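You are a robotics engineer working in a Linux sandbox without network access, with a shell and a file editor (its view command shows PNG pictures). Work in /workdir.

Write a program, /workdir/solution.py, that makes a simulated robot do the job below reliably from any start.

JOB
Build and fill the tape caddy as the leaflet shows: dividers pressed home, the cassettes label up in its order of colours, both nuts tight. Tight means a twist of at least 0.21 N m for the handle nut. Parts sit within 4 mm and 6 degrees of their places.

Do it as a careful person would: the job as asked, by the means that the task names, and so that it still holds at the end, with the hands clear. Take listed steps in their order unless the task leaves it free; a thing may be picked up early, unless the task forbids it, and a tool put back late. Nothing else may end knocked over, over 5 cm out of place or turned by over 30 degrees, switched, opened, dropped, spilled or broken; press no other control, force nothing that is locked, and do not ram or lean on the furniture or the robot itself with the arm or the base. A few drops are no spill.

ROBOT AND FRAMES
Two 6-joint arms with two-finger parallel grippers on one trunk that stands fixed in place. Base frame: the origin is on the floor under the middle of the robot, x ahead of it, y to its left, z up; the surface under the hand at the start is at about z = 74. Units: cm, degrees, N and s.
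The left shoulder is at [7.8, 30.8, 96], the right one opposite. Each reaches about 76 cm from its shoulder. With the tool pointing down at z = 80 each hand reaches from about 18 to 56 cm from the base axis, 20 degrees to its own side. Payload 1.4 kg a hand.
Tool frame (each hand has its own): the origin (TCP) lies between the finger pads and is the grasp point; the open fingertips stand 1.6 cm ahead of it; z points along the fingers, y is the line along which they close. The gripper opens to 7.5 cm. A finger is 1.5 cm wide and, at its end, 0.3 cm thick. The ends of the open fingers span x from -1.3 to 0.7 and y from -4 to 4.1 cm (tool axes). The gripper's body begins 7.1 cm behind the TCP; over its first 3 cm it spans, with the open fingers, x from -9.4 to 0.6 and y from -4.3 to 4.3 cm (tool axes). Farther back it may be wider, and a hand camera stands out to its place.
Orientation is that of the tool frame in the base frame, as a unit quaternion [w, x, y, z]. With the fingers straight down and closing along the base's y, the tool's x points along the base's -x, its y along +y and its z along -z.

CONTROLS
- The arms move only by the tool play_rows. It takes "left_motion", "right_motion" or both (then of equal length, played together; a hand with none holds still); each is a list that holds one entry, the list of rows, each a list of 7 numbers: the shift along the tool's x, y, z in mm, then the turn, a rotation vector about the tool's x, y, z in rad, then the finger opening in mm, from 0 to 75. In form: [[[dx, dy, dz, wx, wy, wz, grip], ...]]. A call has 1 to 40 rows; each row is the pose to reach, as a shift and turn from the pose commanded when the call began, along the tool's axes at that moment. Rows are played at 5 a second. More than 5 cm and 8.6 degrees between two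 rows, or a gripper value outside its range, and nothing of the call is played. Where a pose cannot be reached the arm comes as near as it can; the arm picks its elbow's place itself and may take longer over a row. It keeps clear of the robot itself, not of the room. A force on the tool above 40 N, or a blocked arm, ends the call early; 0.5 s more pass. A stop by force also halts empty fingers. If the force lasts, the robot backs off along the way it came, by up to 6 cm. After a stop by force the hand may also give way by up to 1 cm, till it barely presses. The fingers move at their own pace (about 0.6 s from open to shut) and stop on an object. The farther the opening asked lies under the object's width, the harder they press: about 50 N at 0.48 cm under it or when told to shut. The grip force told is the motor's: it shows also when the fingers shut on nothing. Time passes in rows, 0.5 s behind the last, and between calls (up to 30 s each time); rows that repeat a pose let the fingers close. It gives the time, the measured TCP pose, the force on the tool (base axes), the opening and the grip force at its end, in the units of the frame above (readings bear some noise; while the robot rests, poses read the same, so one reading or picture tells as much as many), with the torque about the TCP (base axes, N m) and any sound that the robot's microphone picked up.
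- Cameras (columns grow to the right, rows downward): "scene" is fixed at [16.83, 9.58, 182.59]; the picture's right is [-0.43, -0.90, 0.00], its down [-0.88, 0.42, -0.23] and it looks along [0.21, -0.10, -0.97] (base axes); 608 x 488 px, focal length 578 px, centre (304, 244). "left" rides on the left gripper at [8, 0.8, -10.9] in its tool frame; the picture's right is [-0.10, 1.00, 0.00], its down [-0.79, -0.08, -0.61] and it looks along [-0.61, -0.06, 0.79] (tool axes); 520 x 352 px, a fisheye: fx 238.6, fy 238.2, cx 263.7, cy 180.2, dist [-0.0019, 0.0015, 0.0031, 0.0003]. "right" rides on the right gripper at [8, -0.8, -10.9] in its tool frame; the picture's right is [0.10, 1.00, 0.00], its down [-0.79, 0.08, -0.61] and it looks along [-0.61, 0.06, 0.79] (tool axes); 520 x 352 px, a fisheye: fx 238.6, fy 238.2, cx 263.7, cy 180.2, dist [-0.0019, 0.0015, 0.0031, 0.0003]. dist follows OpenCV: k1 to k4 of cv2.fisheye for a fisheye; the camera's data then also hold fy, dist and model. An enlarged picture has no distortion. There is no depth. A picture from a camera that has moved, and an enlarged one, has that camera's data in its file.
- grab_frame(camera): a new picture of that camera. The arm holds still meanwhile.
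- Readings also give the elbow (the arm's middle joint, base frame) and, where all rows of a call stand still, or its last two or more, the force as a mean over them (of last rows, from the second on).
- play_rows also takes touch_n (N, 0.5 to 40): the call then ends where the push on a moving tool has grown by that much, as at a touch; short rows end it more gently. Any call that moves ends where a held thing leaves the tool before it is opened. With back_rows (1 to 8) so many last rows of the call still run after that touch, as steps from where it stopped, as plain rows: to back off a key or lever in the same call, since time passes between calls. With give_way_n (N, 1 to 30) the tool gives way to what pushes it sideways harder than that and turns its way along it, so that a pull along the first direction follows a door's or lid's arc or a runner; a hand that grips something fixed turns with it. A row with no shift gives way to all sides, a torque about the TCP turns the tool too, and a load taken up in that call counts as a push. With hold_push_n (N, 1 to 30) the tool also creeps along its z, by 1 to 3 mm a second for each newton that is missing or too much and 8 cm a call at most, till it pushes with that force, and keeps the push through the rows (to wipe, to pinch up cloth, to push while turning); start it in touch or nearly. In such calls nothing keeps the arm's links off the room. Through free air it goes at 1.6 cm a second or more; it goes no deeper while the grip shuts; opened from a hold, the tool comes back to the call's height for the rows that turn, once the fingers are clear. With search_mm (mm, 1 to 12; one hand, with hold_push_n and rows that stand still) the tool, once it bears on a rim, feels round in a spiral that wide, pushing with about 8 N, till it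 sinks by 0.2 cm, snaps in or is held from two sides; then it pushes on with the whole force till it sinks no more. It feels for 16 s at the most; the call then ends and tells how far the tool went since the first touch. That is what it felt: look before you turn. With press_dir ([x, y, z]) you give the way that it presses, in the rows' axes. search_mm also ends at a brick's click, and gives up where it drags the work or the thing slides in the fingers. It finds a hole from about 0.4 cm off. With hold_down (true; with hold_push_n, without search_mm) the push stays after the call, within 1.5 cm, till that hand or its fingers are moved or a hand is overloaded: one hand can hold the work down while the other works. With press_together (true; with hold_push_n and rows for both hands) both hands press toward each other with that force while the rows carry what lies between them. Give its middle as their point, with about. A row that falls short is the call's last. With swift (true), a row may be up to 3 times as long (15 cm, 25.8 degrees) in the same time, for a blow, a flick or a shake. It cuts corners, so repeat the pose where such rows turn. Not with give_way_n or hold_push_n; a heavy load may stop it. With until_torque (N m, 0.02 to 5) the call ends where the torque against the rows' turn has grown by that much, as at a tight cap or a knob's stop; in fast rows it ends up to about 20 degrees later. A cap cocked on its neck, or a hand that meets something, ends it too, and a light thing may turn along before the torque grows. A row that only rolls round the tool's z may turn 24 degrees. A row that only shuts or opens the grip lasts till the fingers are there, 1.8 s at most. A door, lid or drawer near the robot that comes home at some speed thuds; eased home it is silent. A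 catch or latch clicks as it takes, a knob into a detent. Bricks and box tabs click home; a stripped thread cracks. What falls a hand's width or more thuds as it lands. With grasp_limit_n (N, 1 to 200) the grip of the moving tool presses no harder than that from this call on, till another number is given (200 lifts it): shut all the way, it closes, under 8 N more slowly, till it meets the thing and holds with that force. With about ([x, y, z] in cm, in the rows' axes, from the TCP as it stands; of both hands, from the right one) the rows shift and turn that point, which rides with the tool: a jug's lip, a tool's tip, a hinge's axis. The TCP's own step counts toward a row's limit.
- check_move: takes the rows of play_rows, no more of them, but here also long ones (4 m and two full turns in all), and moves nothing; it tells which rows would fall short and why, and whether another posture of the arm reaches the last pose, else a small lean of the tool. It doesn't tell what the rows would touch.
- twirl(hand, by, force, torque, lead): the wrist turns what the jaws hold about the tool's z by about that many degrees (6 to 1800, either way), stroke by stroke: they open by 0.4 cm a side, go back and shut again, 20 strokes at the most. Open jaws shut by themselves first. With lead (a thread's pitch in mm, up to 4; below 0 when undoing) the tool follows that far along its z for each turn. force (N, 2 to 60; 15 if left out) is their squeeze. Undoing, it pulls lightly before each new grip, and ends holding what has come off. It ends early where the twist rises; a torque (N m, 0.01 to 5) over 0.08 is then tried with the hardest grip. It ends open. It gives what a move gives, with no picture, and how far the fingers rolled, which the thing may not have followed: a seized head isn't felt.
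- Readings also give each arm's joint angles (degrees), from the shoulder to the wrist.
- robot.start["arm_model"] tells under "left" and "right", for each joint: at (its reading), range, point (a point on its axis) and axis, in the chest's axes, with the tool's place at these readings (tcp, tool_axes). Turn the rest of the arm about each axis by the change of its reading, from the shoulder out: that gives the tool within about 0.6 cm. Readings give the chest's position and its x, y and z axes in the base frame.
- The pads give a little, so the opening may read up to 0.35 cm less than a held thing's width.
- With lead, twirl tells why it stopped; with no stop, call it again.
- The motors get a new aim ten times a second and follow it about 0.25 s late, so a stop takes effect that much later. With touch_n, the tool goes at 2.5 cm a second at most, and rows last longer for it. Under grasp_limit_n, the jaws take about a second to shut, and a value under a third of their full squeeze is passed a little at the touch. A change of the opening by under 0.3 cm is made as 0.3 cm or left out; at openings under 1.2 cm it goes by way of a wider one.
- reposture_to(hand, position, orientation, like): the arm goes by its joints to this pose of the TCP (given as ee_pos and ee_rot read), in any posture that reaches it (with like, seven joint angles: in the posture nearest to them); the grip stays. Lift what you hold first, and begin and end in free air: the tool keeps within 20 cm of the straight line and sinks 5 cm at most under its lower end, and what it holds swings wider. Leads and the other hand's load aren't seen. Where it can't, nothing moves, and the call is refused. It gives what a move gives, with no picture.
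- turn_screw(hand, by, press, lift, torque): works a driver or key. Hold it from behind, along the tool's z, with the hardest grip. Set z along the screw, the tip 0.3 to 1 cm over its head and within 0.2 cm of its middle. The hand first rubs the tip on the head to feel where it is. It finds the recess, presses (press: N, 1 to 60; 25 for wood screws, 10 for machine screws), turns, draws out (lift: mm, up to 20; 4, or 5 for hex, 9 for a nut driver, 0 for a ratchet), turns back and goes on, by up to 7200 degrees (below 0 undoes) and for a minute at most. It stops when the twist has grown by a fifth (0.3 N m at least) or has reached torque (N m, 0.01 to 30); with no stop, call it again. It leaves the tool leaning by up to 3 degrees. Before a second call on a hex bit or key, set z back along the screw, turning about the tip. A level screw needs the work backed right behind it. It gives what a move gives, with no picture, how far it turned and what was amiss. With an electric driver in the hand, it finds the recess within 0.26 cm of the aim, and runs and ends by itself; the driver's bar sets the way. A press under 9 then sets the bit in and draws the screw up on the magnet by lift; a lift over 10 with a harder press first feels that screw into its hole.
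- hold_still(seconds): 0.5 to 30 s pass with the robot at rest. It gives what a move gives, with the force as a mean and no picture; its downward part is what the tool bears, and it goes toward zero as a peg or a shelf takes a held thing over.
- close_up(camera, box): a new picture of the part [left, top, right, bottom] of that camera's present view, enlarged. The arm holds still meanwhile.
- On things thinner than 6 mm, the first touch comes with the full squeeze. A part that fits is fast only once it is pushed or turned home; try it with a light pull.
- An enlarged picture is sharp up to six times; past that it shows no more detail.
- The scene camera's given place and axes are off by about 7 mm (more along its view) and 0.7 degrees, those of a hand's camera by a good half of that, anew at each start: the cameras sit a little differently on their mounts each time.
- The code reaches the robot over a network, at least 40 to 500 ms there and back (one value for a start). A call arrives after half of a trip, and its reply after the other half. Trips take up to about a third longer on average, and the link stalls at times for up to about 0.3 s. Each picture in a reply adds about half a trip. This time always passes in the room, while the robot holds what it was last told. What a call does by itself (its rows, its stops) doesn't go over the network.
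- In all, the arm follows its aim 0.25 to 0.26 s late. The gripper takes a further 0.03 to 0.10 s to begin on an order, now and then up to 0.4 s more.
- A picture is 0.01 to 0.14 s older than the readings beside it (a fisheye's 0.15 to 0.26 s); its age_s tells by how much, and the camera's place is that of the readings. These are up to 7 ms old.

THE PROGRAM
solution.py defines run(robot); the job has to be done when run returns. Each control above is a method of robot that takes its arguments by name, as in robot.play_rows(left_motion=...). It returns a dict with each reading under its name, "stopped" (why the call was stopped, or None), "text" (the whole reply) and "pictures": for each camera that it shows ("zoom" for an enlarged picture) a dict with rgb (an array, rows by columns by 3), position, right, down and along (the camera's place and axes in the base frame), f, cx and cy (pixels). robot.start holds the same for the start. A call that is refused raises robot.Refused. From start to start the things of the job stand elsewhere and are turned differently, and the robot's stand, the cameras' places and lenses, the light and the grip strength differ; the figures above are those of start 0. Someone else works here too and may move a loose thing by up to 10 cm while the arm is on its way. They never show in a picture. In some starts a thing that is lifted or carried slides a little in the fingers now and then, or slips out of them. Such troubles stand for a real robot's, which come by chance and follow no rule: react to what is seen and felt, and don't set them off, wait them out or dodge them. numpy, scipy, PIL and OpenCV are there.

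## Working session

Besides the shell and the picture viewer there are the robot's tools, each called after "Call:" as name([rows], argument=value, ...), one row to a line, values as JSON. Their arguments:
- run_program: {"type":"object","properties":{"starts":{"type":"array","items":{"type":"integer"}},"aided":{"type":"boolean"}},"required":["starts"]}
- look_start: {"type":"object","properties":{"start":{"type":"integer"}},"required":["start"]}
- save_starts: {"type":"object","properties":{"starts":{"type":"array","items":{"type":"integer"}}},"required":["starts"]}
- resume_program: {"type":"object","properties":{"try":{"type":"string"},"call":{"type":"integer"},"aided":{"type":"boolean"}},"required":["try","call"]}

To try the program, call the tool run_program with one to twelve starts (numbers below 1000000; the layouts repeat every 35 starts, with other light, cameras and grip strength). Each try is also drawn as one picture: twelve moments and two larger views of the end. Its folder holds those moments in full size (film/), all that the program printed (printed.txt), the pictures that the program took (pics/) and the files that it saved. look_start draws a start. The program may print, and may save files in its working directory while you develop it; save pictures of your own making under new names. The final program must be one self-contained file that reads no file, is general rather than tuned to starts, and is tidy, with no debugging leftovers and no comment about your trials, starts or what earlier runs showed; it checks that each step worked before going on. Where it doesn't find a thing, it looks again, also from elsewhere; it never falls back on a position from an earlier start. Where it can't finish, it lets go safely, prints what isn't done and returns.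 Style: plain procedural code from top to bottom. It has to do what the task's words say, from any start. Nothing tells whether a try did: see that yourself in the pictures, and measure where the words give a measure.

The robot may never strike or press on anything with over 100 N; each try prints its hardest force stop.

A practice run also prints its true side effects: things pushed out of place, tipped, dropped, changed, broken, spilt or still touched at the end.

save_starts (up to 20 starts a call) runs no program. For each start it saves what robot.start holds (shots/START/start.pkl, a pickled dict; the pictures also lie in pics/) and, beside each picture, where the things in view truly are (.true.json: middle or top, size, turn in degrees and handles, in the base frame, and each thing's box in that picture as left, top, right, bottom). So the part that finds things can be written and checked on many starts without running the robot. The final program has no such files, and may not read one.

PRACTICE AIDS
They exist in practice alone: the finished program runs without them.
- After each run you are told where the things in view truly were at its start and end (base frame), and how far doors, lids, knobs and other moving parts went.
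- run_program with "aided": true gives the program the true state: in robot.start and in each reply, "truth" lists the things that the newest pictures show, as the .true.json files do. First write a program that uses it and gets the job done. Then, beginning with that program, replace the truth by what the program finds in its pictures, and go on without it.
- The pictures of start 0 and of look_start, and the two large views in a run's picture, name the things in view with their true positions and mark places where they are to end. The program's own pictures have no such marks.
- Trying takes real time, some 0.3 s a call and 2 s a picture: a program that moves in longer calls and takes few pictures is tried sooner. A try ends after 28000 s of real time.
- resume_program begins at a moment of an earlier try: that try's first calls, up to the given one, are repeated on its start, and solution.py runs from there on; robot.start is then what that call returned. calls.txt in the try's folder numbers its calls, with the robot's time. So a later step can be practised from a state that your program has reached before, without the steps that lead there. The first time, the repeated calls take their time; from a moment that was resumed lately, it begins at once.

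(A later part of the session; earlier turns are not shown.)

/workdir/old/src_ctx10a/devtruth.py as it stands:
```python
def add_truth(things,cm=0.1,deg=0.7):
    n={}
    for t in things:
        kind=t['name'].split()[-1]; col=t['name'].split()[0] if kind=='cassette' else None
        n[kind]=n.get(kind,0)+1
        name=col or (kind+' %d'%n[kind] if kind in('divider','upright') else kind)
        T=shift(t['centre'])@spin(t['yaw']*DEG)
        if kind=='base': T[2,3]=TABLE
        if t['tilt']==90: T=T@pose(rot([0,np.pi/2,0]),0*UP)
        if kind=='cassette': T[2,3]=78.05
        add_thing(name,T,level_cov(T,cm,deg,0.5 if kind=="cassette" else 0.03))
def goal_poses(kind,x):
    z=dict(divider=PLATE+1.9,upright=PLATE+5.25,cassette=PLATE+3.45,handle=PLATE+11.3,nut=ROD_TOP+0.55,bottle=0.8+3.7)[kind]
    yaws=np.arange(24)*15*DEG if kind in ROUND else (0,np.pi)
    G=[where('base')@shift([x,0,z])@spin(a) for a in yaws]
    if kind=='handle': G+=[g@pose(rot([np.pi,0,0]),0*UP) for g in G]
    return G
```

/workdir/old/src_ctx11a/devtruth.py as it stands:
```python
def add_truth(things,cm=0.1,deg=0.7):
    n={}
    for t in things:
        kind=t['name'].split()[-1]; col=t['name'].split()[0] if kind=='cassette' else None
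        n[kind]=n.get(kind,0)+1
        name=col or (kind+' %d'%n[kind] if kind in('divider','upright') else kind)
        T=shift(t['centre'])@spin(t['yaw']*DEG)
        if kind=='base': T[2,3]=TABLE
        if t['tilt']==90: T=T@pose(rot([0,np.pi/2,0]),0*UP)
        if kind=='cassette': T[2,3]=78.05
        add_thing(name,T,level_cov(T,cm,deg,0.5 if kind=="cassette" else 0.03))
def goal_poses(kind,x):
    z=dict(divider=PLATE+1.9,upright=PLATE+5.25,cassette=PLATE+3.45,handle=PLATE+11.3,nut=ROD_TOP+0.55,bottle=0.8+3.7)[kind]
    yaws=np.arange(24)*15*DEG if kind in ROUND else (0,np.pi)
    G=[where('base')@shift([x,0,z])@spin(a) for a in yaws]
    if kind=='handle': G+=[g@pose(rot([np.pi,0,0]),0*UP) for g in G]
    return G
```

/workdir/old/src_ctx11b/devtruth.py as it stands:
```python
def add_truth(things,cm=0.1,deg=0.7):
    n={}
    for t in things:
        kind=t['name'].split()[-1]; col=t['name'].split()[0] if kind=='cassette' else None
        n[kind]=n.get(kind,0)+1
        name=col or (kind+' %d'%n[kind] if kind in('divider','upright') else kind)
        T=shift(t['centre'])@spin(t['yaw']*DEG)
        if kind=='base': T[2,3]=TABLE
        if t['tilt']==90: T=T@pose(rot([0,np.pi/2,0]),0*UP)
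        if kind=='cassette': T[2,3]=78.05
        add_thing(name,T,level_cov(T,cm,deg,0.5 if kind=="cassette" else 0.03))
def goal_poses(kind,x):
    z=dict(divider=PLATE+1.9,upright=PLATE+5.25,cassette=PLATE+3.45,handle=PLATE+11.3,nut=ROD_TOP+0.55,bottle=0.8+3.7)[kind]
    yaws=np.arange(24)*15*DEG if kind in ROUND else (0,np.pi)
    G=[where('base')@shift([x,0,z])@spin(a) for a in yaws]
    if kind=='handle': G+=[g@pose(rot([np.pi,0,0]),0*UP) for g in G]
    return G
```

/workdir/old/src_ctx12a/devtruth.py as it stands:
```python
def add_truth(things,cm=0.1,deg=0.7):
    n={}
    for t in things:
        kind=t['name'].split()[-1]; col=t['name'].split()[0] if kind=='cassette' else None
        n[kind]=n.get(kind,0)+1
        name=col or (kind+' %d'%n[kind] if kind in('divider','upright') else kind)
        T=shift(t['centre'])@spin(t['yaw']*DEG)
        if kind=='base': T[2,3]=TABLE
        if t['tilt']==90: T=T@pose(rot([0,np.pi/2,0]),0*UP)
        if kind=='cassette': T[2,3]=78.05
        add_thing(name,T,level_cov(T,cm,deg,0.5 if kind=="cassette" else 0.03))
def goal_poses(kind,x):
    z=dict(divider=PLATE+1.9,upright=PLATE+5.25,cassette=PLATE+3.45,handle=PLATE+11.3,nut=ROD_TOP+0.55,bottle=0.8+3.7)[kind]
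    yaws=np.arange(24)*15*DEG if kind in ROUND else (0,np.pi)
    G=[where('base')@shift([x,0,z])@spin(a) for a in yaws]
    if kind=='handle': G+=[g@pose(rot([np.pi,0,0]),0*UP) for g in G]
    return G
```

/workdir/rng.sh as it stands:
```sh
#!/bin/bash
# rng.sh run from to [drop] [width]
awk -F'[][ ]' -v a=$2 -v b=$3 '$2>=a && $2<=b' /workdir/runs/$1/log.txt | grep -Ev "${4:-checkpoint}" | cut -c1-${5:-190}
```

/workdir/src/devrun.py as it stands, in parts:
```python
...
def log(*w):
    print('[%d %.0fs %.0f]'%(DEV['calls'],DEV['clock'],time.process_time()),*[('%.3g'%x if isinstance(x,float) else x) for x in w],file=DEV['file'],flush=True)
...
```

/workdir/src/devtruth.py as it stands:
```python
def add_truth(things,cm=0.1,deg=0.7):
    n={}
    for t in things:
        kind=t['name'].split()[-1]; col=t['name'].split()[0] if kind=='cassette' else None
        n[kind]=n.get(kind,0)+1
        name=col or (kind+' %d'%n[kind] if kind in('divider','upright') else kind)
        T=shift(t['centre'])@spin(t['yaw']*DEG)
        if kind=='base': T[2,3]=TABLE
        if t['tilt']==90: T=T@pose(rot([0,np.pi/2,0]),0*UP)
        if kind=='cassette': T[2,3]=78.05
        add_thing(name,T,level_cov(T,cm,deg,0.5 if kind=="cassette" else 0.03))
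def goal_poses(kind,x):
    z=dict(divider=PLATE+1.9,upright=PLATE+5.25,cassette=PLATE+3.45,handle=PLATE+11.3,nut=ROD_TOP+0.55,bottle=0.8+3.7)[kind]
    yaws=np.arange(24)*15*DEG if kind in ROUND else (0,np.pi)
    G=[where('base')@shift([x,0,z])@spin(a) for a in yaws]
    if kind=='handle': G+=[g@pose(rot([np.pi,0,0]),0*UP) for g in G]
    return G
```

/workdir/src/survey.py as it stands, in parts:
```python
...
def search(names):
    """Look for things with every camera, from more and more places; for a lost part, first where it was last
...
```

```bash
cd /workdir && ./rng.sh 039_start81 206 250 'sink' 170 | head -80; cat src/track.py
```

```text
[206 324s 32] FITTED divider 1 1 [ 0.09 -0.06  0.02 -0.02  0.01  0.  ]
[206 324s 32] DONE divider 1
[206 324s 32] checkpoint 
[207 324s 32] track scene base share 0.83 88 surprise 4.04 [-0.01  0.03  0.01 -0.02  0.01 -0.17] 
[207 324s 32] track scene rack share 0.855 55 surprise 0.116 [ 0.   -0.   -0.01  0.03  0.01  0.02] 
[207 324s 32] track scene divider 2 share 0.944 18 surprise 0.0459 [ 0.02  0.01  0.01 -0.   -0.03  0.02] 
[207 324s 32] track scene divider 5 share 0.944 18 surprise 0.0282 [ 0.01 -0.01  0.01 -0.   -0.03 -0.02] 
[207 324s 32] track scene nut 1 share 1 22 surprise 0.0968 [ 0.13 -0.02 -0.18 -0.    0.02  0.  ] 
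[207 324s 32] track scene nut 2 share 0.955 22 surprise 0.0324 [-0.04  0.01 -0.08  0.    0.01  0.  ] 
[207 324s 32] track scene handle share 0.985 67 surprise 0.0127 [ 0.    0.    0.   -0.01 -0.   -0.  ] 
[207 324s 35] COST 6.97
[207 324s 35] PLAN divider 4 0 [('right', 3.8, [37.5, 3.0, 74.7]), ('left', 6.0, [37.5, 3.0, 75.9]), ('left', 1.4, [50.6, 15.7, 77.9])]
[209 331s 35] track scene base share 0.87 108 surprise 0.709 [-0.    0.01 -0.    0.    0.01 -0.11] 
[209 331s 35] track scene rack share 0.855 55 surprise 0.119 [ 0.   -0.   -0.01  0.03  0.01  0.01] 
[209 331s 35] track scene bottle share 0.958 24 surprise 0.53 [-0.08 -0.05 -0.06 -0.05  0.04  0.01] 
[209 331s 35] track scene upright 1 share 0.882 34 surprise 0.186 [-0.03 -0.01 -0.04  0.02  0.04  0.01] 
[209 331s 35] track scene upright 2 share 0.84 25 surprise 0.295 [-0.02 -0.02 -0.02  0.06  0.01  0.01] 
[209 331s 35] track scene divider 2 share 0.944 18 surprise 0.0448 [ 0.    0.    0.01  0.01 -0.03  0.02] 
[209 331s 35] track scene divider 4 share 1 18 surprise 0.123 [-0.06 -0.01  0.05  0.03  0.05  0.03] 
[209 331s 35] track scene divider 5 share 0.944 18 surprise 0.0522 [ 0.    0.   -0.   -0.01 -0.03 -0.02] 
[209 331s 35] track scene divider 6 share 0.944 18 surprise 0.0561 [-0.    0.   -0.01  0.03 -0.05  0.01] 
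[209 331s 35] track scene nut 1 share 1 22 surprise 0.0974 [ 0.13 -0.02 -0.18  0.    0.03  0.  ] 
[209 331s 35] track scene nut 2 share 0.955 22 surprise 0.0198 [-0.04  0.01 -0.08  0.    0.01  0.  ] 
[209 331s 35] track scene handle share 0.985 67 surprise 0.0227 [-0.   -0.   -0.   -0.01  0.    0.  ] 
[210 331s 35] track right divider 4 share 1 26 surprise 2.67 [ 0.01  0.15 -0.16 -0.18  0.16 -0.05] 
[210 331s 35] track right bottle share 0.792 24 surprise 4.37 [ 0.08  0.05  0.08  0.07  0.02 -0.21] 
[210 331s 35] track right upright 2 share 1 37 surprise 1.41 [ 0.01  0.01 -0.05  0.07 -0.04 -0.15] 
[210 331s 35] holes upright 2 1 0.783 [0.98 1.02] False True 1.35
[212 334s 35] track right divider 4 share 0.876 89 surprise 3.18 [ 0.08  0.04 -0.06 -0.24 -0.01  0.08] 
[212 334s 35] settled 0 0.0753 [-4.1 -1.1  0.1]
[218 341s 35] track right divider 4 share 0.846 143 surprise 6.94 [-0.03 -0.09  0.1  -0.11 -0.01  0.05] 
[219 342s 35] settled 1 0.143 [3.1 1.2 2.8]
[220 344s 35] gripped divider 4 3.72 3.8
[222 346s 36] track right divider 4 share 0.731 93 surprise 2.23 [-0.08 -0.04  0.02 -0.37  0.01  0.13] 
[224 351s 36] track scene base share 0.86 107 surprise 0.337 [-0.01  0.   -0.   -0.   -0.01 -0.07] 
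[224 351s 36] track scene rack share 0.873 55 surprise 0.276 [ 0.01 -0.    0.    0.02  0.02  0.05] 
[224 351s 36] track scene divider 2 share 0.944 18 surprise 0.0735 [ 0.02  0.01  0.01  0.03 -0.04  0.02] 
[224 351s 36] track scene divider 5 share 0.944 18 surprise 0.035 [ 0.    0.    0.   -0.   -0.04 -0.02] 
[224 351s 36] track scene divider 6 share 0.929 14 surprise 0.0328 [-0.01  0.   -0.01 -0.01 -0.03 -0.  ] 
[224 351s 36] track scene nut 1 share 0.955 22 surprise 0.127 [ 0.15 -0.02 -0.2  -0.    0.03  0.  ] 
[224 351s 36] track scene nut 2 share 0.909 22 surprise 0.0419 [-0.05  0.   -0.08  0.01  0.02  0.  ] 
[224 351s 36] track scene handle share 0.985 67 surprise 0.0507 [ 0.01  0.    0.   -0.01 -0.01 -0.01] 
[226 354s 36] track right divider 4 share 0.691 94 surprise 70.2 [-0.18 -0.01 -0.   -0.09  0.02 -4.78] WIDE
[226 354s 36] not workable
[226 354s 38] COST inf
[226 354s 38] PLAN divider 4 0 []
[226 354s 38] COST inf
[226 354s 38] ASIDE PLAN divider 4 []
[226 354s 39] COST inf
[226 354s 39] ASIDE PLAN divider 4 []
[226 354s 41] COST inf
[226 354s 41] ASIDE PLAN divider 4 []
[226 354s 43] COST inf
[226 354s 43] ASIDE PLAN divider 4 []
[226 354s 43] FAILED divider 4
[226 354s 43] COST inf
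[226 354s 43] ASIDE PLAN divider 4 []
[226 354s 44] COST inf
[226 354s 44] ASIDE PLAN divider 4 []
[226 354s 46] COST inf
[226 354s 46] ASIDE PLAN divider 4 []
[226 354s 48] COST inf
[226 354s 48] ASIDE PLAN divider 4 []
[226 354s 48] LEFT ['divider 2', 'divider 3', 'divider 4', 'divider 5', 'divider 6']
[226 354s 48] COST inf
[226 354s 48] ASIDE PLAN divider 4 []
[226 354s 49] COST inf
[226 354s 49] ASIDE PLAN divider 4 []
[226 354s 50] COST inf
[226 354s 50] ASIDE PLAN divider 4 []
[226 354s 53] COST inf
[226 354s 53] ASIDE PLAN divider 4 []
[238 394s 53] checkpoint end


# ---------------------------------------------------------------- matching a model's edges to a picture

def expected_colour(solids, index, normal, directions, upward):
    """Log colours of what rays meet; rays that meet no solid and point down meet the table."""
    paints = np.array([PAINT.get(s["paint"], (np.nan,) * 3) for _, s in solids] + [PAINT["table"]], float)[index]
    paints[(index < 0) & (directions @ upward > -0.2)] = np.nan
    shade = np.where(index < 0, 1.0, np.clip(normal @ upward, -0.3, 1))[:, None]
    return np.log(paints * (np.array([0.52, 0.58, 0.6]) * (1 - shade) + shade) + 8)


def edge_samples(pic, T, shape, others, step=14.0):
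    """The visible edge points of a body at T in the camera's frame, with the colour step to expect at each."""
    own = spread_out(shape, T)
    P, tangent, edge = [np.zeros((0, 3))], [np.zeros((0, 3))], [np.zeros(0, int)]
    for Ts, s in own:
        if s["edges"]:
            for p, t in outline(s, inv(Ts)[:3, 3], step * np.linalg.norm(Ts[:3, 3]) / pic["f"]):
                P.append(apply(Ts, p))
                tangent.append(t @ Ts[:3, :3].T)
                edge.append(np.full(len(p), len(edge)))
    P, tangent, edge = np.vstack(P), np.vstack(tangent), np.concatenate(edge)
    uv = project(pic, P)
    along = unit(project(pic, P + 0.01 * tangent) - uv)
    keep = (P[:, 2] > 2) & in_view(pic, uv, 3)
    P, uv, along, edge = P[keep], uv[keep], along[keep], edge[keep]
    across = along[:, ::-1] * [1, -1]
    solids, n, dist = own + others, len(P), np.linalg.norm(P, axis=1)
    side = across * (1.2 + 0.04 * pic["f"] / dist)[:, None]
    directions = rays(pic, np.vstack([uv + side, uv - side, uv]))
    depth, index, normal = cast(np.zeros(3), directions, solids)
    robot = np.array([s["paint"] == "robot" for _, s in solids] + [False])[index] & (depth < np.tile(dist, 3) + 1.5)
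    colour = expected_colour(solids, index, normal, directions, pic["up"])
    mine = (index >= 0) & (index < len(own))
    a, b = slice(0, n), slice(n, 2 * n)
    keep = (depth[2 * n:] > dist - 0.3 - 2 * dist / pic["f"]) & (mine[a] | mine[b]) & ~robot[a] & ~robot[b]
    change = colour[a] - colour[b]
    change += 1.5 * (change - change.mean(1, keepdims=True))
    size = np.linalg.norm(change, axis=1)
    keep &= ~((size < 0.05) & (np.sum(normal[a] * normal[b], 1) > 0.9))
    known = size > 0.25
    change = np.where(known[:, None], change / (size[:, None] + 1e-9), 0.0)
    return dict(X=apply(inv(T), P[keep]), across=across[keep], change=change[keep], known=known[keep],
                edge=edge[keep], dist=dist[keep])


def pixel_rates(pic, T, X):
    """Pixels of body points and how they move with the body's six degrees of freedom."""
    uv = project(pic, apply(T, X))
    return uv, np.stack([(project(pic, apply(moved(T, d), X)) - uv) / 1e-4 for d in np.eye(6) * 1e-4], -1)


def step_strength(step, m):
    """How strongly relative colour steps (samples, places, rgb) look like the expected ones."""
    step = 2.5 * step - 0.5 * (step[..., :1] + step[..., 1:2] + step[..., 2:])
    signed = np.einsum("nkc,nc->nk", step, m["change"].astype(np.float32))
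    return np.where(m["known"][:, None], signed, 0.7 * np.sqrt(np.einsum("nkc,nkc->nk", step, step)))


def coarse_match(pic, T, cov, sample):
    """Search the poses that cov allows for the one whose edges fit best, from blurred to sharp."""
    root, rng = np.linalg.cholesky(cov + 1e-12 * np.eye(6)), np.random.default_rng(0)
    T0, centre, width = T, np.zeros(6), 1.15 * np.eye(6)
    for _ in range(9):
        T = moved(T0, root @ centre)
        m = sample(T, 22.0)
        if len(m["X"]) < 4:
            return T
        some = rng.permutation(len(m["X"]))[:130]
        m = {k: v[some] for k, v in m.items()}
        uv, J = pixel_rates(pic, T, m["X"])
        draws = rng.standard_normal((600, 6)) @ width.T
        draws[0] = 0
        slide = (J @ root).astype(np.float32) @ draws.T.astype(np.float32)
        scatter = np.median(np.linalg.norm(slide[:, :, :60], axis=1))
        if scatter < 2.2:
            return T
        sigma = 2.0 ** np.clip(np.round(np.log2(scatter / 4)), 0, 3)
        at, side = uv[:, None] + slide.transpose(0, 2, 1), 1.3 * sigma * m["across"][:, None]
        a, b = pick_pixels(smooth(pic, sigma), at + side), pick_pixels(smooth(pic, sigma), at - side)
        score = 60 * np.tanh(step_strength(2 * (a - b) / (a + b + 16), m) / 0.45).mean(0)
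        best = draws[np.argsort(0.5 * np.sum((centre + draws) ** 2, 1) - score)[:14]]
        lead = 0.6 * best[0] + 0.4 * best[:4].mean(0)
        centre = centre + lead
        width = np.linalg.cholesky(0.55 * (best - lead).T @ (best - lead) / len(best) + 0.15 * width @ width.T)
    return moved(T0, root @ centre)


def edge_offsets(pic, T, m, reach):
    """How far across each edge sample the picture's edge lies, and how much it is to be trusted."""
    uv, J = pixel_rates(pic, T, m["X"])
    t = np.arange(-reach - 1.5, reach + 1.6, 0.5)
    along = m["across"][:, ::-1] * [-1, 1]
    at = uv[:, None] + t[:, None] * m["across"][:, None]
    profile = sum(pick_pixels(smooth(pic, 0.8), at + k * along[:, None]) for k in (-1.5, 0, 1.5)) / 3
    strength = step_strength((profile[:, 4:] - profile[:, :-4]) / (profile.mean(1, keepdims=True) + 12), m)
    t, left, mid, right = t[3:-3], strength[:, :-2], strength[:, 1:-1], strength[:, 2:]
    peak = (mid >= left) & (mid > right) & (mid > 0.035)
    k = np.argmax(np.where(peak, np.sqrt(np.abs(mid)) * np.exp(-0.5 * (t / (0.7 * reach)) ** 2), 0), 1)
    i = np.arange(len(uv))
    bend = left[i, k] - 2 * mid[i, k] + right[i, k] - 1e-9
    found = t[k] + 0.25 * np.clip((left[i, k] - right[i, k]) / bend, -1, 1)
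    trust = np.where(peak[i, k], np.clip(mid[i, k] / 0.15, 0, 1), 0.0)
    return found, trust, np.einsum("nc,ncd->nd", m["across"], J)


def match(pic, T0, cov, sample):
    """Fit a body's pose in the camera's frame. Gives the pose, its covariance, the share of edges found and
    their number. sample(T, step) gives the body's edge points."""
    T = coarse_match(pic, T0, cov, sample)
    prior = np.linalg.inv(cov + 1e-12 * np.eye(6))
    for reach in (7.0, 4.5, 3.0):
        m = sample(T, 12.0)
        if len(m["X"]) < 4:
            return T0, cov, 0.0, 0
        found, trust, J = edge_offsets(pic, T, m, reach)
        noise = np.hypot(0.35, 0.015 * pic["f"] / m["dist"])
        weight = trust / np.maximum(np.bincount(m["edge"])[m["edge"]] / 3, 1) / noise ** 2
        d = np.zeros(6)
        for scale in (0.5, 0.35, 0.25, 0.2, 0.2):
            w = weight / (1 + ((found - J @ d) / np.maximum(scale * reach, 1.3 * noise)) ** 2) ** 2
            info = prior + J.T @ (J * w[:, None])
            d = np.linalg.solve(info, J.T @ (w * found) - prior @ offset(T0, T))
        T = moved(T, d)
    return T, np.linalg.inv(info), np.mean((np.abs(found - J @ d) < 0.6 + 1.8 * noise) & (trust > 0.3)), len(found)
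```

```bash
cd /workdir && cat t93.py; cat src/devrun.py | head -120; cat dev.py | head -80; ls runs | tail -50 | tr '\n' ' '
```

```text
import glob,re
for f in sorted(glob.glob('runs/03[1-9]_*/log.txt')):
    held=None; L=open(f).read().split('\n')
    for i,l in enumerate(L):
        m=re.search(r'gripped (.+) [\d.]+ [\d.]+$',l)
        if m: held=m[1]; own=[re.search(r'track (left|right) '+held,k) for k in L[i-6:i]]; own=[o[1] for o in own if o]; own=own[-1] if own else '?'
        if re.search(r'\] (FITTED|put |LOST)',l): held=None
        if held and held!='base' and 'WIDE' in l and ' '+held+' share' in l:
            cam=l.split()[4]; nxt=[k for k in L[i+1:i+25] if ' '+held+' share' in k and 'scene' not in k][:1]
            print(f[5:16],l.split()[0],'OWN' if cam==own else cam.upper()[:3],re.sub(r' +',' ',l[l.index(held):-5]).replace('share ','').replace('surprise ',''),'->',[re.search(r'share (\S+)',k)[1]+'W'*('WIDE' in k) for k in nxt])


import sys,pickle,time,os,traceback
np.set_printoptions(precision=2,suppress=True,linewidth=200)
DEV=dict(n=0,calls=0,t0=time.time(),clock=0,file=None,rec=[])
def log(*w):
    print('[%d %.0fs %.0f]'%(DEV['calls'],DEV['clock'],time.process_time()),*[('%.3g'%x if isinstance(x,float) else x) for x in w],file=DEV['file'],flush=True)
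def bgr(pic,scale=1): return cv2.resize(np.ascontiguousarray(pic['rgb'][...,::-1]),None,fx=scale,fy=scale,interpolation=cv2.INTER_CUBIC if scale>=1 else cv2.INTER_AREA)
def dots(im,uv,scale=1,col=(0,0,255),r=14):
    for u in uv: cv2.circle(im,(int(((u[0]+.5)*scale-.5)*16),int(((u[1]+.5)*scale-.5)*16)),r,col,-1,cv2.LINE_AA,4)
    return im
def draw(pic,names=None,scale=1,im=None,col=(0,0,255),step=9.0):
    if im is None: im=bgr(pic,scale)
    for n in names or THING:
        T=relative(pic['camera']+' camera',n)[0]
        m=edge_samples(pic,T,THING[n]['shape'],surroundings(pic,[n]),step)
        dots(im,project(pic,apply(T,m['X'])),scale,col)
    return im
def keep(pic,names,tag=''):
    im=draw(pic,names) if names else bgr(pic); cv2.putText(im,'%d %s %s'%(DEV['calls'],pic['camera'],tag),(4,16),0,0.55,(255,0,255),2)
    cv2.imwrite('o%04d.jpg'%DEV['calls'],im,[1,80])
STATE=lambda:(VALUE,BLOCK,PARENT,THING,FILTER,ARM,ROOM,LAST_SEEN)
def dump(pic,names):
    if DEV.get('dump') and len(names)>1: pickle.dump((STATE(),pic,names),open('look%04d.pkl'%DEV['calls'],'wb'))
def checkpoint(tag=''):
    pickle.dump(DEV['rec'],open('rec.pkl','wb'))
    pickle.dump(STATE(),open('state%04d.pkl'%DEV['calls'],'wb')); log('checkpoint',tag)
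def restore(path):
    for d,s in zip(STATE(),pickle.load(open(path,'rb'))): d.clear(); d.update(s)
    DEV['calls']=int(path[-8:-4])
class Spy:
    def __init__(s,robot): s.r=robot; s.start=robot.start; s.Refused=robot.Refused
    def __getattr__(s,name):
        f=getattr(s.r,name)
        def call(**kw):
            r=f(**kw); DEV['calls']+=1; DEV['clock']=r.get('clock',DEV['clock'])
            if 'truth' in r: DEV['truth']=r['truth']
            odd={k:v for k,v in r.items() if not k.startswith(('left_','right_','chest','head pan')) and 'joints allow' not in k and 'cx and cy' not in k and not k.startswith('stopped in') and k not in('clock','pictures','text','truth','taken','stops so far') and v is not None}
            if name=='play_rows':
                h='left' if 'left_motion' in kw else 'right'; row=np.array(kw[h+'_motion'][0][-1]); C=moved(ARM[h]['command'],np.r_[row[:3]/10,row[3:6]])
                DEV['rec'].append((DEV['calls'],h,sys._getframe(2).f_code.co_name,sys._getframe(3).f_code.co_name,C,read_pose(r,h),r.get(h+'_mean force',r[h+'_force']),r[h+'_wrist_torque'],r[h+'_finger_gap']))
            if odd: log(name,'ODD',odd)
            return r
        return call
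def dev_begin(robot):
    DEV['file']=open('log.txt','w'); LINK['robot']=Spy(robot)
import sys,pickle,json,os,time
MODS='kin state cam shapes parts track look find move plan goal survey act fit screw drag job'.split()+os.environ.get('MORE','').split()
for _m in MODS:
    exec(compile(open(f'/workdir/src/{_m}.py').read(),f'/workdir/src/{_m}.py','exec'))
np.set_printoptions(precision=3,suppress=True,linewidth=200)
def shot(s): return pickle.load(open(f'/workdir/shots/{s}/start.pkl','rb'))
def bgr(pic,scale=1): return cv2.resize(np.ascontiguousarray(pic['rgb'][...,::-1]),None,fx=scale,fy=scale,interpolation=cv2.INTER_CUBIC if scale>=1 else cv2.INTER_AREA)
def dots(im,uv,scale=1,col=(0,0,255),r=14):
    for u in uv: cv2.circle(im,(int(((u[0]+.5)*scale-.5)*16),int(((u[1]+.5)*scale-.5)*16)),r,col,-1,cv2.LINE_AA,4)
    return im
def draw(pic,names=None,scale=1,im=None,col=(0,0,255),step=7.0):
    if im is None: im=bgr(pic,scale)
    for n in names or THING:
        T=relative(pic['camera']+' camera',n)[0]
        m=edge_samples(pic,T,THING[n]['shape'],surroundings(pic,[n]),step)
        dots(im,project(pic,apply(T,m['X'])),scale,col)
    return im
def sheet(ims,out,cols=4):
    h=max(i.shape[0] for i in ims); w=max(i.shape[1] for i in ims)
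    ims=[np.pad(i,((0,h-i.shape[0]),(0,w-i.shape[1]),(0,0))) for i in ims]
    while len(ims)%cols: ims.append(ims[0]*0)
    cv2.imwrite(out,np.vstack([np.hstack(ims[i:i+cols]) for i in range(0,len(ims),cols)]))
def truth_of(s):
    out=[]
    for c in ('scene','right','left'):
        for t in json.load(open(f'/workdir/shots/{s}/pics/000_{c}.true.json'))['things']:
            if not any(t['centre']==o['centre'] for o in out): out.append(t)
    return out
exec(open('/workdir/src/devtruth.py').read())
def load_state(path='/workdir/v/state0.pkl'):
    for d,s in zip((VALUE,BLOCK,PARENT,THING,FILTER,ARM),pickle.load(open(path,'rb'))): d.clear(); d.update(s)
def sync(l):
    for h in HANDS: note_joints(h,inverse(h,read_pose(l['r'],h))[0]); ARM[h]['gap']=l['r'][h+'_finger_gap']
    return adopt(l['pic'],l['cam'])
def all_points(pic,T,shape,step=12.0):
    P=[]
    for Ts,s in spread_out(shape,T):
        if s['edges']:
            for p,t in outline(s,inv(Ts)[:3,3],step*np.linalg.norm(Ts[:3,3])/pic['f']): P.append(apply(Ts,p))
    return np.vstack(P)
def fit_geometry(views,g,names,rounds=(10,8,6,5,4,3,3),sd=0.3):
    from scipy.spatial import cKDTree
    for reach in rounds:
        H=np.eye(len(names))/sd**2; b=np.zeros(len(names)); store=[]; allm=[]
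        for v in views:
            pic,T=v['pic'],v['T']; make=lambda g:part_shape(v['kind'],v['colour'],g)
            m=edge_samples(pic,T,make(g),v['others'],12.0)
            if len(m['X'])<6: store.append(None); continue
            found,trust,J=edge_offsets(pic,T,m,reach)
            P=apply(T,m['X']); K=[]
            for n in names:
                Q=all_points(pic,T,make({**g,n:g[n]+1e-3})); d,i=cKDTree(Q).query(P)
                k=np.sum((project(pic,Q[i])-project(pic,P))*m['across'],1)/1e-3; k[d>0.02]=0; K.append(k)
            K=np.array(K).T
            w=trust/(1+(found/(0.4*reach))**2)**2/3
            pr=np.linalg.inv(v['cov'])
            A=J.T@(J*w[:,None])+pr; Bm=J.T@(K*w[:,None]); a=J.T@(w*found)-pr@offset(v['T0'],T)
            H+=K.T@(K*w[:,None])-Bm.T@np.linalg.solve(A,Bm); b+=K.T@(w*found)-Bm.T@np.linalg.solve(A,a)
            store.append((A,Bm,a)); allm.append(found[trust>0.3])
        d=np.linalg.solve(H,b)
        for n,x in zip(names,d): g[n]+=x
        for v,s in zip(views,store):
            if s is not None: v['T']=moved(v['T'],np.linalg.solve(s[0],s[2]-s[1]@d))
    print('mad %.2f'%np.median(np.abs(np.concatenate(allm))),' '.join('%s=%.3f(%.3f)'%(n,g[n],s) for n,s in zip(names,np.sqrt(np.diag(np.linalg.inv(H))))))
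    return g
def view_of(pic,n):
    T,H,cov=relative(pic['camera']+' camera',n)
    return dict(pic=pic,T=T,T0=T,cov=cov+variances(0.01,0.03),others=surroundings(pic,[n]),kind=THING[n]['kind'],colour=THING[n]['colour'],name=n)
def survey(s,run='012'):
    d=pickle.load(open(f'/workdir/runs/{run}_start{s}/survey.pkl','rb')); THING.clear(); start_filter(d['start']); return d['pics']
def enter(l):
    for h in HANDS: note_joints(h,l['joints'][h])
    return l['pic']

def log(*w): print(*[('%.3g'%x if isinstance(x,float) else x) for x in w])
def fake_zoom(pics):
    def snap(camera,points=None,border=8):
        if points is None: return pics[0]
        P=apply(inv(where(camera+' camera')),points)
        inside=[p for p in pics[1:] if in_view(p,project(p,P),1).all()]
028_start11 028_start2 029_start11 029_start16 029_start17 029_start2 030_start2 031_start36 031_start39 031_start40 031_start43 031_start53 031_start54 034_start35 034_start36 034_start39 034_start45 034_start53 034_start79 035_start35 035_start36 035_start39 035_start45 035_start53 036_start37 036_start38 036_start41 036_start42 036_start44 036_start46 036_start47 036_start48 036_start49 036_start50 036_start51 036_start52 037_start37 038_start41 039_start70 039_start71 039_start72 039_start73 039_start74 039_start75 039_start76 039_start77 039_start78 039_start80 039_start81 039_start82 
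```

```bash
cd /workdir && cat > t94.py <<'E'
import glob,re,collections
tot=collections.Counter()
for f in sorted(glob.glob('runs/03[5-9]_*/log.txt')):
    if '039_start74' in f: continue
    held=None; L=open(f).read().split('\n')
    for i,l in enumerate(L):
        m=re.search(r'gripped (.+) [\d.]+ [\d.]+$',l)
        if m: held=m[1]; own=[re.search(r'track (left|right) '+held,k) for k in L[i-6:i]]; own=[o[1] for o in own if o]; own=own[-1] if own else '?'
        if re.search(r'\] (FITTED|put |LOST)',l): held=None
        m=held and held!='base' and re.search(r'track (\w+) '+held+r' share (\S+) (\d+)',l)
        if m:
            cam='OWN' if m[1]==own else 'SCE' if m[1]=='scene' else 'OTH'
            tot[cam]+=1
            if float(m[2])<0.55 and int(m[3])>27 and cam!='SCE': print(f[5:16],l.split()[0],cam,held,m[2],m[3])
print(tot)
E
python t94.py
```

```text
035_start35 [111 OTH divider 2 0.548 42
035_start35 [207 OWN divider 5 0.506 79
035_start35 [209 OWN divider 5 0.484 62
035_start35 [218 OTH divider 5 0.5 58
035_start35 [313 OWN divider 1 0.471 34
035_start35 [319 OWN divider 1 0.464 28
035_start35 [324 OTH divider 1 0.475 40
035_start35 [460 OWN divider 6 0.362 47
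035_start35 [1030 OWN orange 0.481 108
035_start35 [1041 OWN orange 0.391 110
035_start35 [1473 OWN nut 1 0.5 56
035_start35 [1475 OWN nut 1 0.52 50
035_start36 [381 OWN divider 4 0.477 44
035_start36 [688 OWN divider 5 0.5 46
035_start36 [1209 OWN purple 0.426 94
035_start39 [526 OWN divider 3 0.429 35
035_start53 [181 OWN divider 4 0.545 33
035_start53 [186 OTH divider 4 0.478 46
035_start53 [397 OTH divider 6 0.37 54
035_start53 [539 OTH divider 2 0.459 61
035_start53 [1266 OWN black 0.516 124
035_start53 [1279 OWN black 0.411 124
036_start37 [397 OTH divider 2 0.529 34
036_start37 [621 OWN divider 6 0.5 36
036_start37 [809 OWN divider 4 0.435 46
036_start37 [1416 OWN black 0.394 104
036_start38 [122 OWN divider 6 0.377 53
036_start38 [124 OWN divider 6 0.405 42
036_start38 [133 OTH divider 6 0.301 73
036_start38 [212 OWN divider 4 0.483 60
036_start38 [373 OWN divider 3 0.369 65
036_start38 [375 OWN divider 3 0.353 51
036_start38 [379 OWN divider 3 0.34 50
036_start38 [508 OTH divider 5 0.389 54
036_start41 [198 OWN divider 4 0.027 37
036_start41 [565 OWN divider 3 0.415 53
036_start41 [575 OWN divider 3 0.38 71
036_start41 [588 OWN divider 3 0.451 71
036_start41 [594 OWN divider 3 0.486 70
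036_start41 [622 OWN divider 3 0.462 91
036_start41 [647 OWN divider 3 0.474 76
036_start41 [721 OWN divider 3 0.36 111
036_start41 [732 OWN divider 3 0.402 107
036_start41 [738 OWN divider 3 0.152 105
036_start41 [742 OWN divider 3 0.5 104
036_start41 [749 OTH divider 3 0.491 53
036_start41 [755 OWN divider 3 0.183 104
036_start41 [758 OWN divider 3 0.288 104
036_start41 [761 OWN divider 3 0.406 101
036_start41 [847 OWN divider 3 0.202 119
036_start41 [935 OWN divider 3 0.424 66
036_start41 [937 OWN divider 3 0.306 49
036_start41 [941 OWN divider 3 0.353 51
036_start41 [959 OTH divider 3 0.162 68
036_start41 [965 OWN divider 3 0.476 63
036_start41 [969 OWN divider 3 0.54 63
036_start41 [977 OTH divider 3 0.0323 62
036_start42 [211 OWN divider 4 0.355 62
036_start42 [449 OWN divider 1 0.468 47
036_start42 [454 OTH divider 1 0.468 47
036_start44 [475 OTH divider 2 0.364 44
036_start44 [571 OWN divider 1 0.531 32
036_start44 [1425 OWN nut 2 0.545 55
036_start46 [267 OWN divider 4 0.541 37
036_start46 [332 OWN divider 6 0.455 33
036_start46 [343 OTH divider 6 0.5 58
036_start46 [353 OWN divider 6 0.545 33
036_start46 [424 OWN divider 3 0.545 33
036_start46 [430 OTH divider 3 0.075 40
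036_start46 [495 OWN divider 1 0.34 53
036_start46 [497 OWN divider 1 0.452 42
036_start46 [505 OTH divider 1 0.478 46
036_start46 [747 OWN green 0.531 98
036_start47 [150 OTH divider 6 0.457 35
036_start47 [329 OTH divider 5 0.293 41
036_start47 [591 OWN divider 1 0.547 86
036_start47 [593 OWN divider 1 0.482 56
036_start47 [602 OTH divider 1 0.393 28
036_start47 [802 OWN green 0.346 104
036_start48 [474 OWN divider 1 0.531 32
036_start48 [505 OWN divider 1 0.5 42
036_start48 [1081 OWN black 0.51 104
036_start49 [223 OWN divider 3 0.431 51
036_start49 [295 OWN divider 5 0.464 56
036_start49 [444 OWN divider 4 0.483 58
036_start49 [518 OWN divider 6 0.191 47
036_start49 [1329 OWN black 0.527 91
036_start49 [1856 OWN bottle 0.424 85
036_start50 [131 OWN divider 6 0.545 66
036_start50 [387 OWN divider 5 0.456 57
036_start50 [466 OTH divider 1 0.0508 59
036_start50 [559 OWN divider 2 0.25 40
036_start50 [561 OWN divider 2 0.303 33
036_start50 [565 OWN divider 2 0.406 32
036_start51 [286 OWN divider 4 0.364 33
036_start51 [348 OWN divider 6 0.426 68
036_start51 [350 OWN divider 6 0.314 51
036_start51 [353 OWN divider 6 0.54 50
036_start51 [431 OWN divider 3 0.514 37
036_start51 [1097 OWN black 0.44 75
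037_start37 [1530 OWN black 0.427 96
038_start41 [360 OWN divider 4 0.525 61
038_start41 [363 OWN divider 4 0.508 63
038_start41 [365 OWN divider 4 0.42 50
038_start41 [436 OWN divider 3 0.548 42
038_start41 [440 OWN divider 3 0.5 58
038_start41 [464 OWN divider 3 0.351 77
038_start41 [466 OWN divider 3 0.269 52
038_start41 [469 OWN divider 3 0.442 52
039_start70 [224 OTH divider 5 0.275 51
039_start70 [318 OWN divider 6 0.547 64
039_start70 [320 OWN divider 6 0.529 51
039_start70 [323 OWN divider 6 0.294 51
039_start70 [328 OTH divider 6 0.389 54
039_start70 [340 OWN divider 6 0.484 64
039_start70 [342 OWN divider 6 0.353 51
039_start70 [347 OTH divider 6 0.51 49
039_start70 [506 OWN divider 2 0.25 44
039_start71 [353 OTH divider 6 0.354 48
039_start71 [452 OWN divider 3 0.393 28
039_start71 [693 OTH divider 4 0.514 37
039_start71 [726 OWN divider 4 0.525 101
039_start71 [728 OWN divider 4 0.44 75
039_start71 [731 OWN divider 4 0.5 72
039_start72 [312 OWN divider 6 0.522 67
039_start72 [961 OWN green 0.538 78
039_start72 [1324 OWN black 0.532 94
039_start73 [121 OWN divider 6 0.395 81
039_start73 [123 OWN divider 6 0.385 65
039_start73 [133 OTH divider 6 0.385 39
039_start73 [367 OWN divider 1 0.219 64
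039_start73 [369 OWN divider 1 0.24 50
039_start73 [373 OWN divider 1 0.22 50
039_start73 [436 OWN divider 2 0.408 76
039_start73 [439 OWN divider 2 0.526 76
039_start73 [441 OWN divider 2 0.442 52
039_start73 [773 OWN green 0.549 91
039_start75 [373 OTH divider 1 0.333 33
039_start75 [468 OWN divider 2 0.5 34
039_start76 [253 OWN divider 1 0.536 56
039_start76 [328 OWN divider 2 0.549 51
039_start76 [439 OWN divider 6 0.27 63
039_start76 [441 OWN divider 6 0.28 50
039_start76 [444 OWN divider 6 0.306 49
039_start77 [226 OWN divider 3 0.459 61
039_start77 [304 OWN divider 5 0.533 30
039_start77 [471 OWN divider 2 0.415 53
039_start78 [109 OTH divider 6 0.391 69
039_start78 [263 OWN divider 5 0.461 76
039_start78 [265 OWN divider 5 0.463 54
039_start80 [210 OTH divider 4 0.49 51
039_start81 [189 OTH divider 1 0.473 55
039_start82 [152 OTH divider 6 0.424 66
039_start82 [337 OTH divider 5 0.383 47
039_start82 [413 OTH divider 3 0.375 56
039_start82 [520 OTH divider 2 0.491 55
039_start82 [578 OWN divider 1 0.459 85
039_start82 [580 OWN divider 1 0.414 58
039_start82 [791 OWN green 0.511 90
039_start82 [1131 OWN black 0.527 91
Counter({'OWN': 2988, 'SCE': 443, 'OTH': 401})
```

```bash
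cd /workdir && sed -n 80,200p dev.py; ls runs/039_start74 | grep -v '^o' | tr '\n' ' '; ls runs/039_start74/pics | tail -20 | tr '\n' ' '
```

```text
        inside=[p for p in pics[1:] if in_view(p,project(p,P),1).all()]
        return dict(inside[0] if inside else pics[0])
    return snap
STATE=lambda:(VALUE,BLOCK,PARENT,THING,FILTER,ARM,ROOM,LAST_SEEN)
def restore(path):
    for d,s in zip(STATE(),pickle.load(open(path,'rb'))): d.clear(); d.update(s)
def load_pic(path):
    j=json.load(open(path[:-4]+'.json')); j['rgb']=cv2.imread(path)[...,::-1].copy(); return j
calls.txt film film.png log.txt pics printed.txt rec.pkl solution.py state0051.pkl state0121.pkl state0198.pkl state0279.pkl state0354.pkl state0422.pkl state0511.pkl state0575.pkl state0636.pkl state0699.pkl state0752.pkl state0814.pkl state0874.pkl state0932.pkl 979_zoom.json 979_zoom.png 980_zoom.json 980_zoom.png 981_zoom.json 981_zoom.png 982_zoom.json 982_zoom.png 983_zoom.json 983_zoom.png 984_zoom.json 984_zoom.png 985_zoom.json 985_zoom.png 986_zoom.json 986_zoom.png 988_zoom.json 988_zoom.png 989_zoom.json 989_zoom.png 
```

```bash
cd /workdir && cat > t95.py <<'E'
import glob,re,numpy as np
for f in sorted(glob.glob('runs/03[1-9]_*/log.txt')):
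    held=None; L=open(f).read().split('\n')
    for i,l in enumerate(L):
        m=re.search(r'gripped (.+) [\d.]+ [\d.]+$',l)
        if m: held=m[1]; own=[re.search(r'track (left|right) '+held,k) for k in L[i-6:i]]; own=[o[1] for o in own if o]; own=own[-1] if own else '?'
        if re.search(r'\] (FITTED|put |LOST)',l): held=None
        m=held and held!='base' and 'WIDE' in l and re.search(r'track (left|right) '+held+r' share (\S+) (\d+) surprise (\S+) \[(.*)\]',l)
        if m:
            d=np.array(m[5].split(),float)
            if np.abs(d/[.7,.7,.7,4.6,4.6,4.6]).max()>1:
                nxt=[k for k in L[i+1:i+40] if ' '+held+' share' in k and 'scene' not in k][:4]
                print(f[5:16],l.split()[0],'OWN' if m[1]==own else 'OTH',held[:6],m[2][:4],m[3],'%.1fcm %.0fd'%(np.linalg.norm(d[:3]),np.linalg.norm(d[3:])),'ACC' if float(m[2])>0.78 and int(m[3])>35 else 'rej',' '.join(('o' if own in k else 'x')+re.search(r'share (\S+)',k)[1][:4]+'W'*('WIDE' in k) for k in nxt))
E
python t95.py
```

```text
031_start39 [572 OWN divide 0.79 24 0.5cm 12d rej x0.62W o0.61W o0.72 x0.87W
031_start39 [577 OTH divide 0.62 35 0.1cm 6d rej o0.61W o0.72 x0.87W
031_start39 [594 OWN divide 0.61 31 0.1cm 7d rej o0.72 x0.87W
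031_start39 [601 OTH divide 0.87 32 0.5cm 12d rej 
031_start43 [1105 OTH orange 0.83 93 0.4cm 6d ACC o0.56 o0.50 o0.56 o0.79W
031_start43 [1177 OWN black 0.81 106 4.2cm 19d ACC o0.61 o0.68W o0.60 x0.88W
031_start43 [1192 OTH black 0.88 122 0.7cm 6d ACC o0.83W x0.88W o0.71
031_start43 [1212 OTH black 0.88 105 0.9cm 8d ACC o0.71 x0.77
031_start54 [123 OWN divide 0.79 59 0.7cm 16d ACC o0.51 x0.63W
031_start54 [134 OTH divide 0.63 47 0.6cm 16d rej 
031_start54 [1003 OWN black 0.76 96 0.7cm 5d rej o0.76 o0.77 x0.85 o0.65
035_start36 [347 OWN divide 0.77 77 0.8cm 2d rej o0.87W o0.93 o0.92 o0.84
035_start45 [583 OWN divide 0.91 46 0.3cm 5d ACC x0.81W
035_start45 [588 OTH divide 0.81 75 0.3cm 5d ACC 
036_start37 [324 OTH divide 0.84 75 0.9cm 1d ACC 
036_start37 [1127 OWN blue 0.87 146 0.4cm 5d ACC o0.87 o0.85 o0.83 o0.85
036_start38 [958 OWN orange 0.81 103 0.4cm 5d ACC x0.84 o0.78W o0.69 x0.86W
036_start38 [972 OWN orange 0.78 132 0.7cm 5d ACC o0.69 x0.86W o0.90
036_start38 [979 OTH orange 0.86 45 0.7cm 6d ACC o0.90
036_start41 [203 OTH divide 0.83 84 2.0cm 2d ACC 
036_start41 [390 OWN divide 0.65 63 0.2cm 9d rej x0.67W o0.82W o0.84 x0.76
036_start41 [398 OWN divide 0.82 75 0.0cm 6d ACC o0.84 x0.76 o0.60 o0.72W
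036_start41 [415 OWN divide 0.72 82 0.1cm 7d rej o0.68 o0.64 x0.70 o0.68
036_start41 [577 OWN divide 0.75 49 0.9cm 16d rej x0.68W o0.45 o0.48 o0.69W
036_start41 [582 OTH divide 0.68 70 0.9cm 16d rej o0.45 o0.48 o0.69W o0.75
036_start41 [600 OWN divide 0.69 85 1.1cm 16d rej o0.75 x0.73W o0.65W o0.74
036_start41 [607 OTH divide 0.73 79 1.1cm 13d rej o0.65W o0.74 o0.72 o0.46
036_start41 [613 OWN divide 0.65 83 1.4cm 16d rej o0.74 o0.72 o0.46 o0.64W
036_start41 [624 OWN divide 0.64 65 0.4cm 9d rej o0.78W x0.70 o0.70 o0.70
036_start41 [629 OWN divide 0.78 46 1.7cm 6d ACC x0.70 o0.70 o0.70 x0.63W
036_start41 [654 OWN divide 0.75 79 0.5cm 6d rej o0.66 o0.84 x0.66W o0.98
036_start41 [729 OTH divide 0.60 56 0.6cm 8d rej o0.40 o0.15 o0.5 o0.63
036_start41 [767 OWN divide 0.89 104 0.3cm 7d ACC o0.86 o0.81 o1 o1
036_start41 [836 OTH divide 0.71 49 0.3cm 9d rej o0.57 o0.20 o0.60W o0.97
036_start41 [850 OWN divide 0.60 116 0.2cm 6d rej o0.97 o1
036_start41 [952 OWN divide 0.69 58 0.8cm 18d rej o0.66 x0.16 o0.47 o0.55
036_start41 [972 OWN divide 0.73 41 0.4cm 6d rej x0.03 o0.66 o0.66 o0.66
036_start48 [988 OWN orange 0.85 41 3.6cm 3d ACC o0.61 x0.78W o0.78W x0.92W
036_start48 [995 OTH orange 0.78 70 3.3cm 4d ACC o0.78W x0.92W o0.90
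036_start48 [1010 OWN orange 0.78 78 1.0cm 4d ACC x0.92W o0.90
036_start48 [1015 OTH orange 0.92 50 1.1cm 3d ACC o0.90
036_start50 [380 OWN divide 0.83 72 0.7cm 8d ACC o0.84 o0.45 x0.86
036_start52 [127 OWN divide 0.95 70 0.4cm 6d ACC o1 o1
036_start52 [157 OWN divide 0.72 107 0.1cm 5d rej o0.98 x0.96 x0.88
036_start52 [1645 OWN bottle 0.87 79 2.5cm 2d ACC o0.80 o0.80 o0.85 x0.62W
038_start41 [434 OWN divide 0.69 59 0.8cm 13d rej o0.54 o0.5 o1W o1
039_start70 [1487 OWN nut 1 0.98 53 0.1cm 5d ACC o0.98 o0.97 x0.88W o0.89
039_start71 [446 OWN divide 0.82 35 0.3cm 7d rej o0.75 o0.39 x0.67W
039_start71 [457 OTH divide 0.67 46 0.3cm 8d rej 
039_start71 [680 OWN divide 0.80 41 0.5cm 22d ACC o0.71 o0.69 x0.51 o0.64
039_start73 [585 OWN uprigh 0.82 74 1.2cm 5d ACC o0.91 o0.92 o0.91 o0.91
039_start73 [608 OWN uprigh 0.97 41 3.0cm 5d ACC o1 o1 o1 o0.98
039_start73 [1099 OWN black 0.95 117 0.4cm 5d ACC o0.92 o0.87 o0.66
039_start74 [477 OWN divide 0.78 28 0.6cm 13d rej x0.06 o0.69 o0.66 x0.67W
039_start74 [496 OTH divide 0.67 58 0.5cm 11d rej 
039_start75 [604 OWN uprigh 0.98 72 2.6cm 0d ACC o0.97 o1 o1
039_start75 [698 OWN uprigh 0.92 68 0.8cm 7d ACC o0.83 o1 o0.90
039_start75 [924 OWN blue 0.86 142 0.3cm 5d ACC o0.83 x0.91 o0.90
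039_start76 [904 OWN orange 0.76 104 0.8cm 9d rej x0.96W o0.56 o0.75W x0.91W
039_start76 [909 OTH orange 0.96 53 0.8cm 10d ACC o0.56 o0.75W x0.91W o0.74
039_start76 [920 OWN orange 0.75 95 1.0cm 4d rej x0.91W o0.74 x0.92
039_start76 [925 OTH orange 0.91 60 1.0cm 3d ACC o0.74 x0.92
039_start80 [425 OWN divide 0.82 76 0.4cm 13d ACC o0.91 x0.94 x1 x1
039_start81 [226 OWN divide 0.69 94 0.2cm 5d rej 
```

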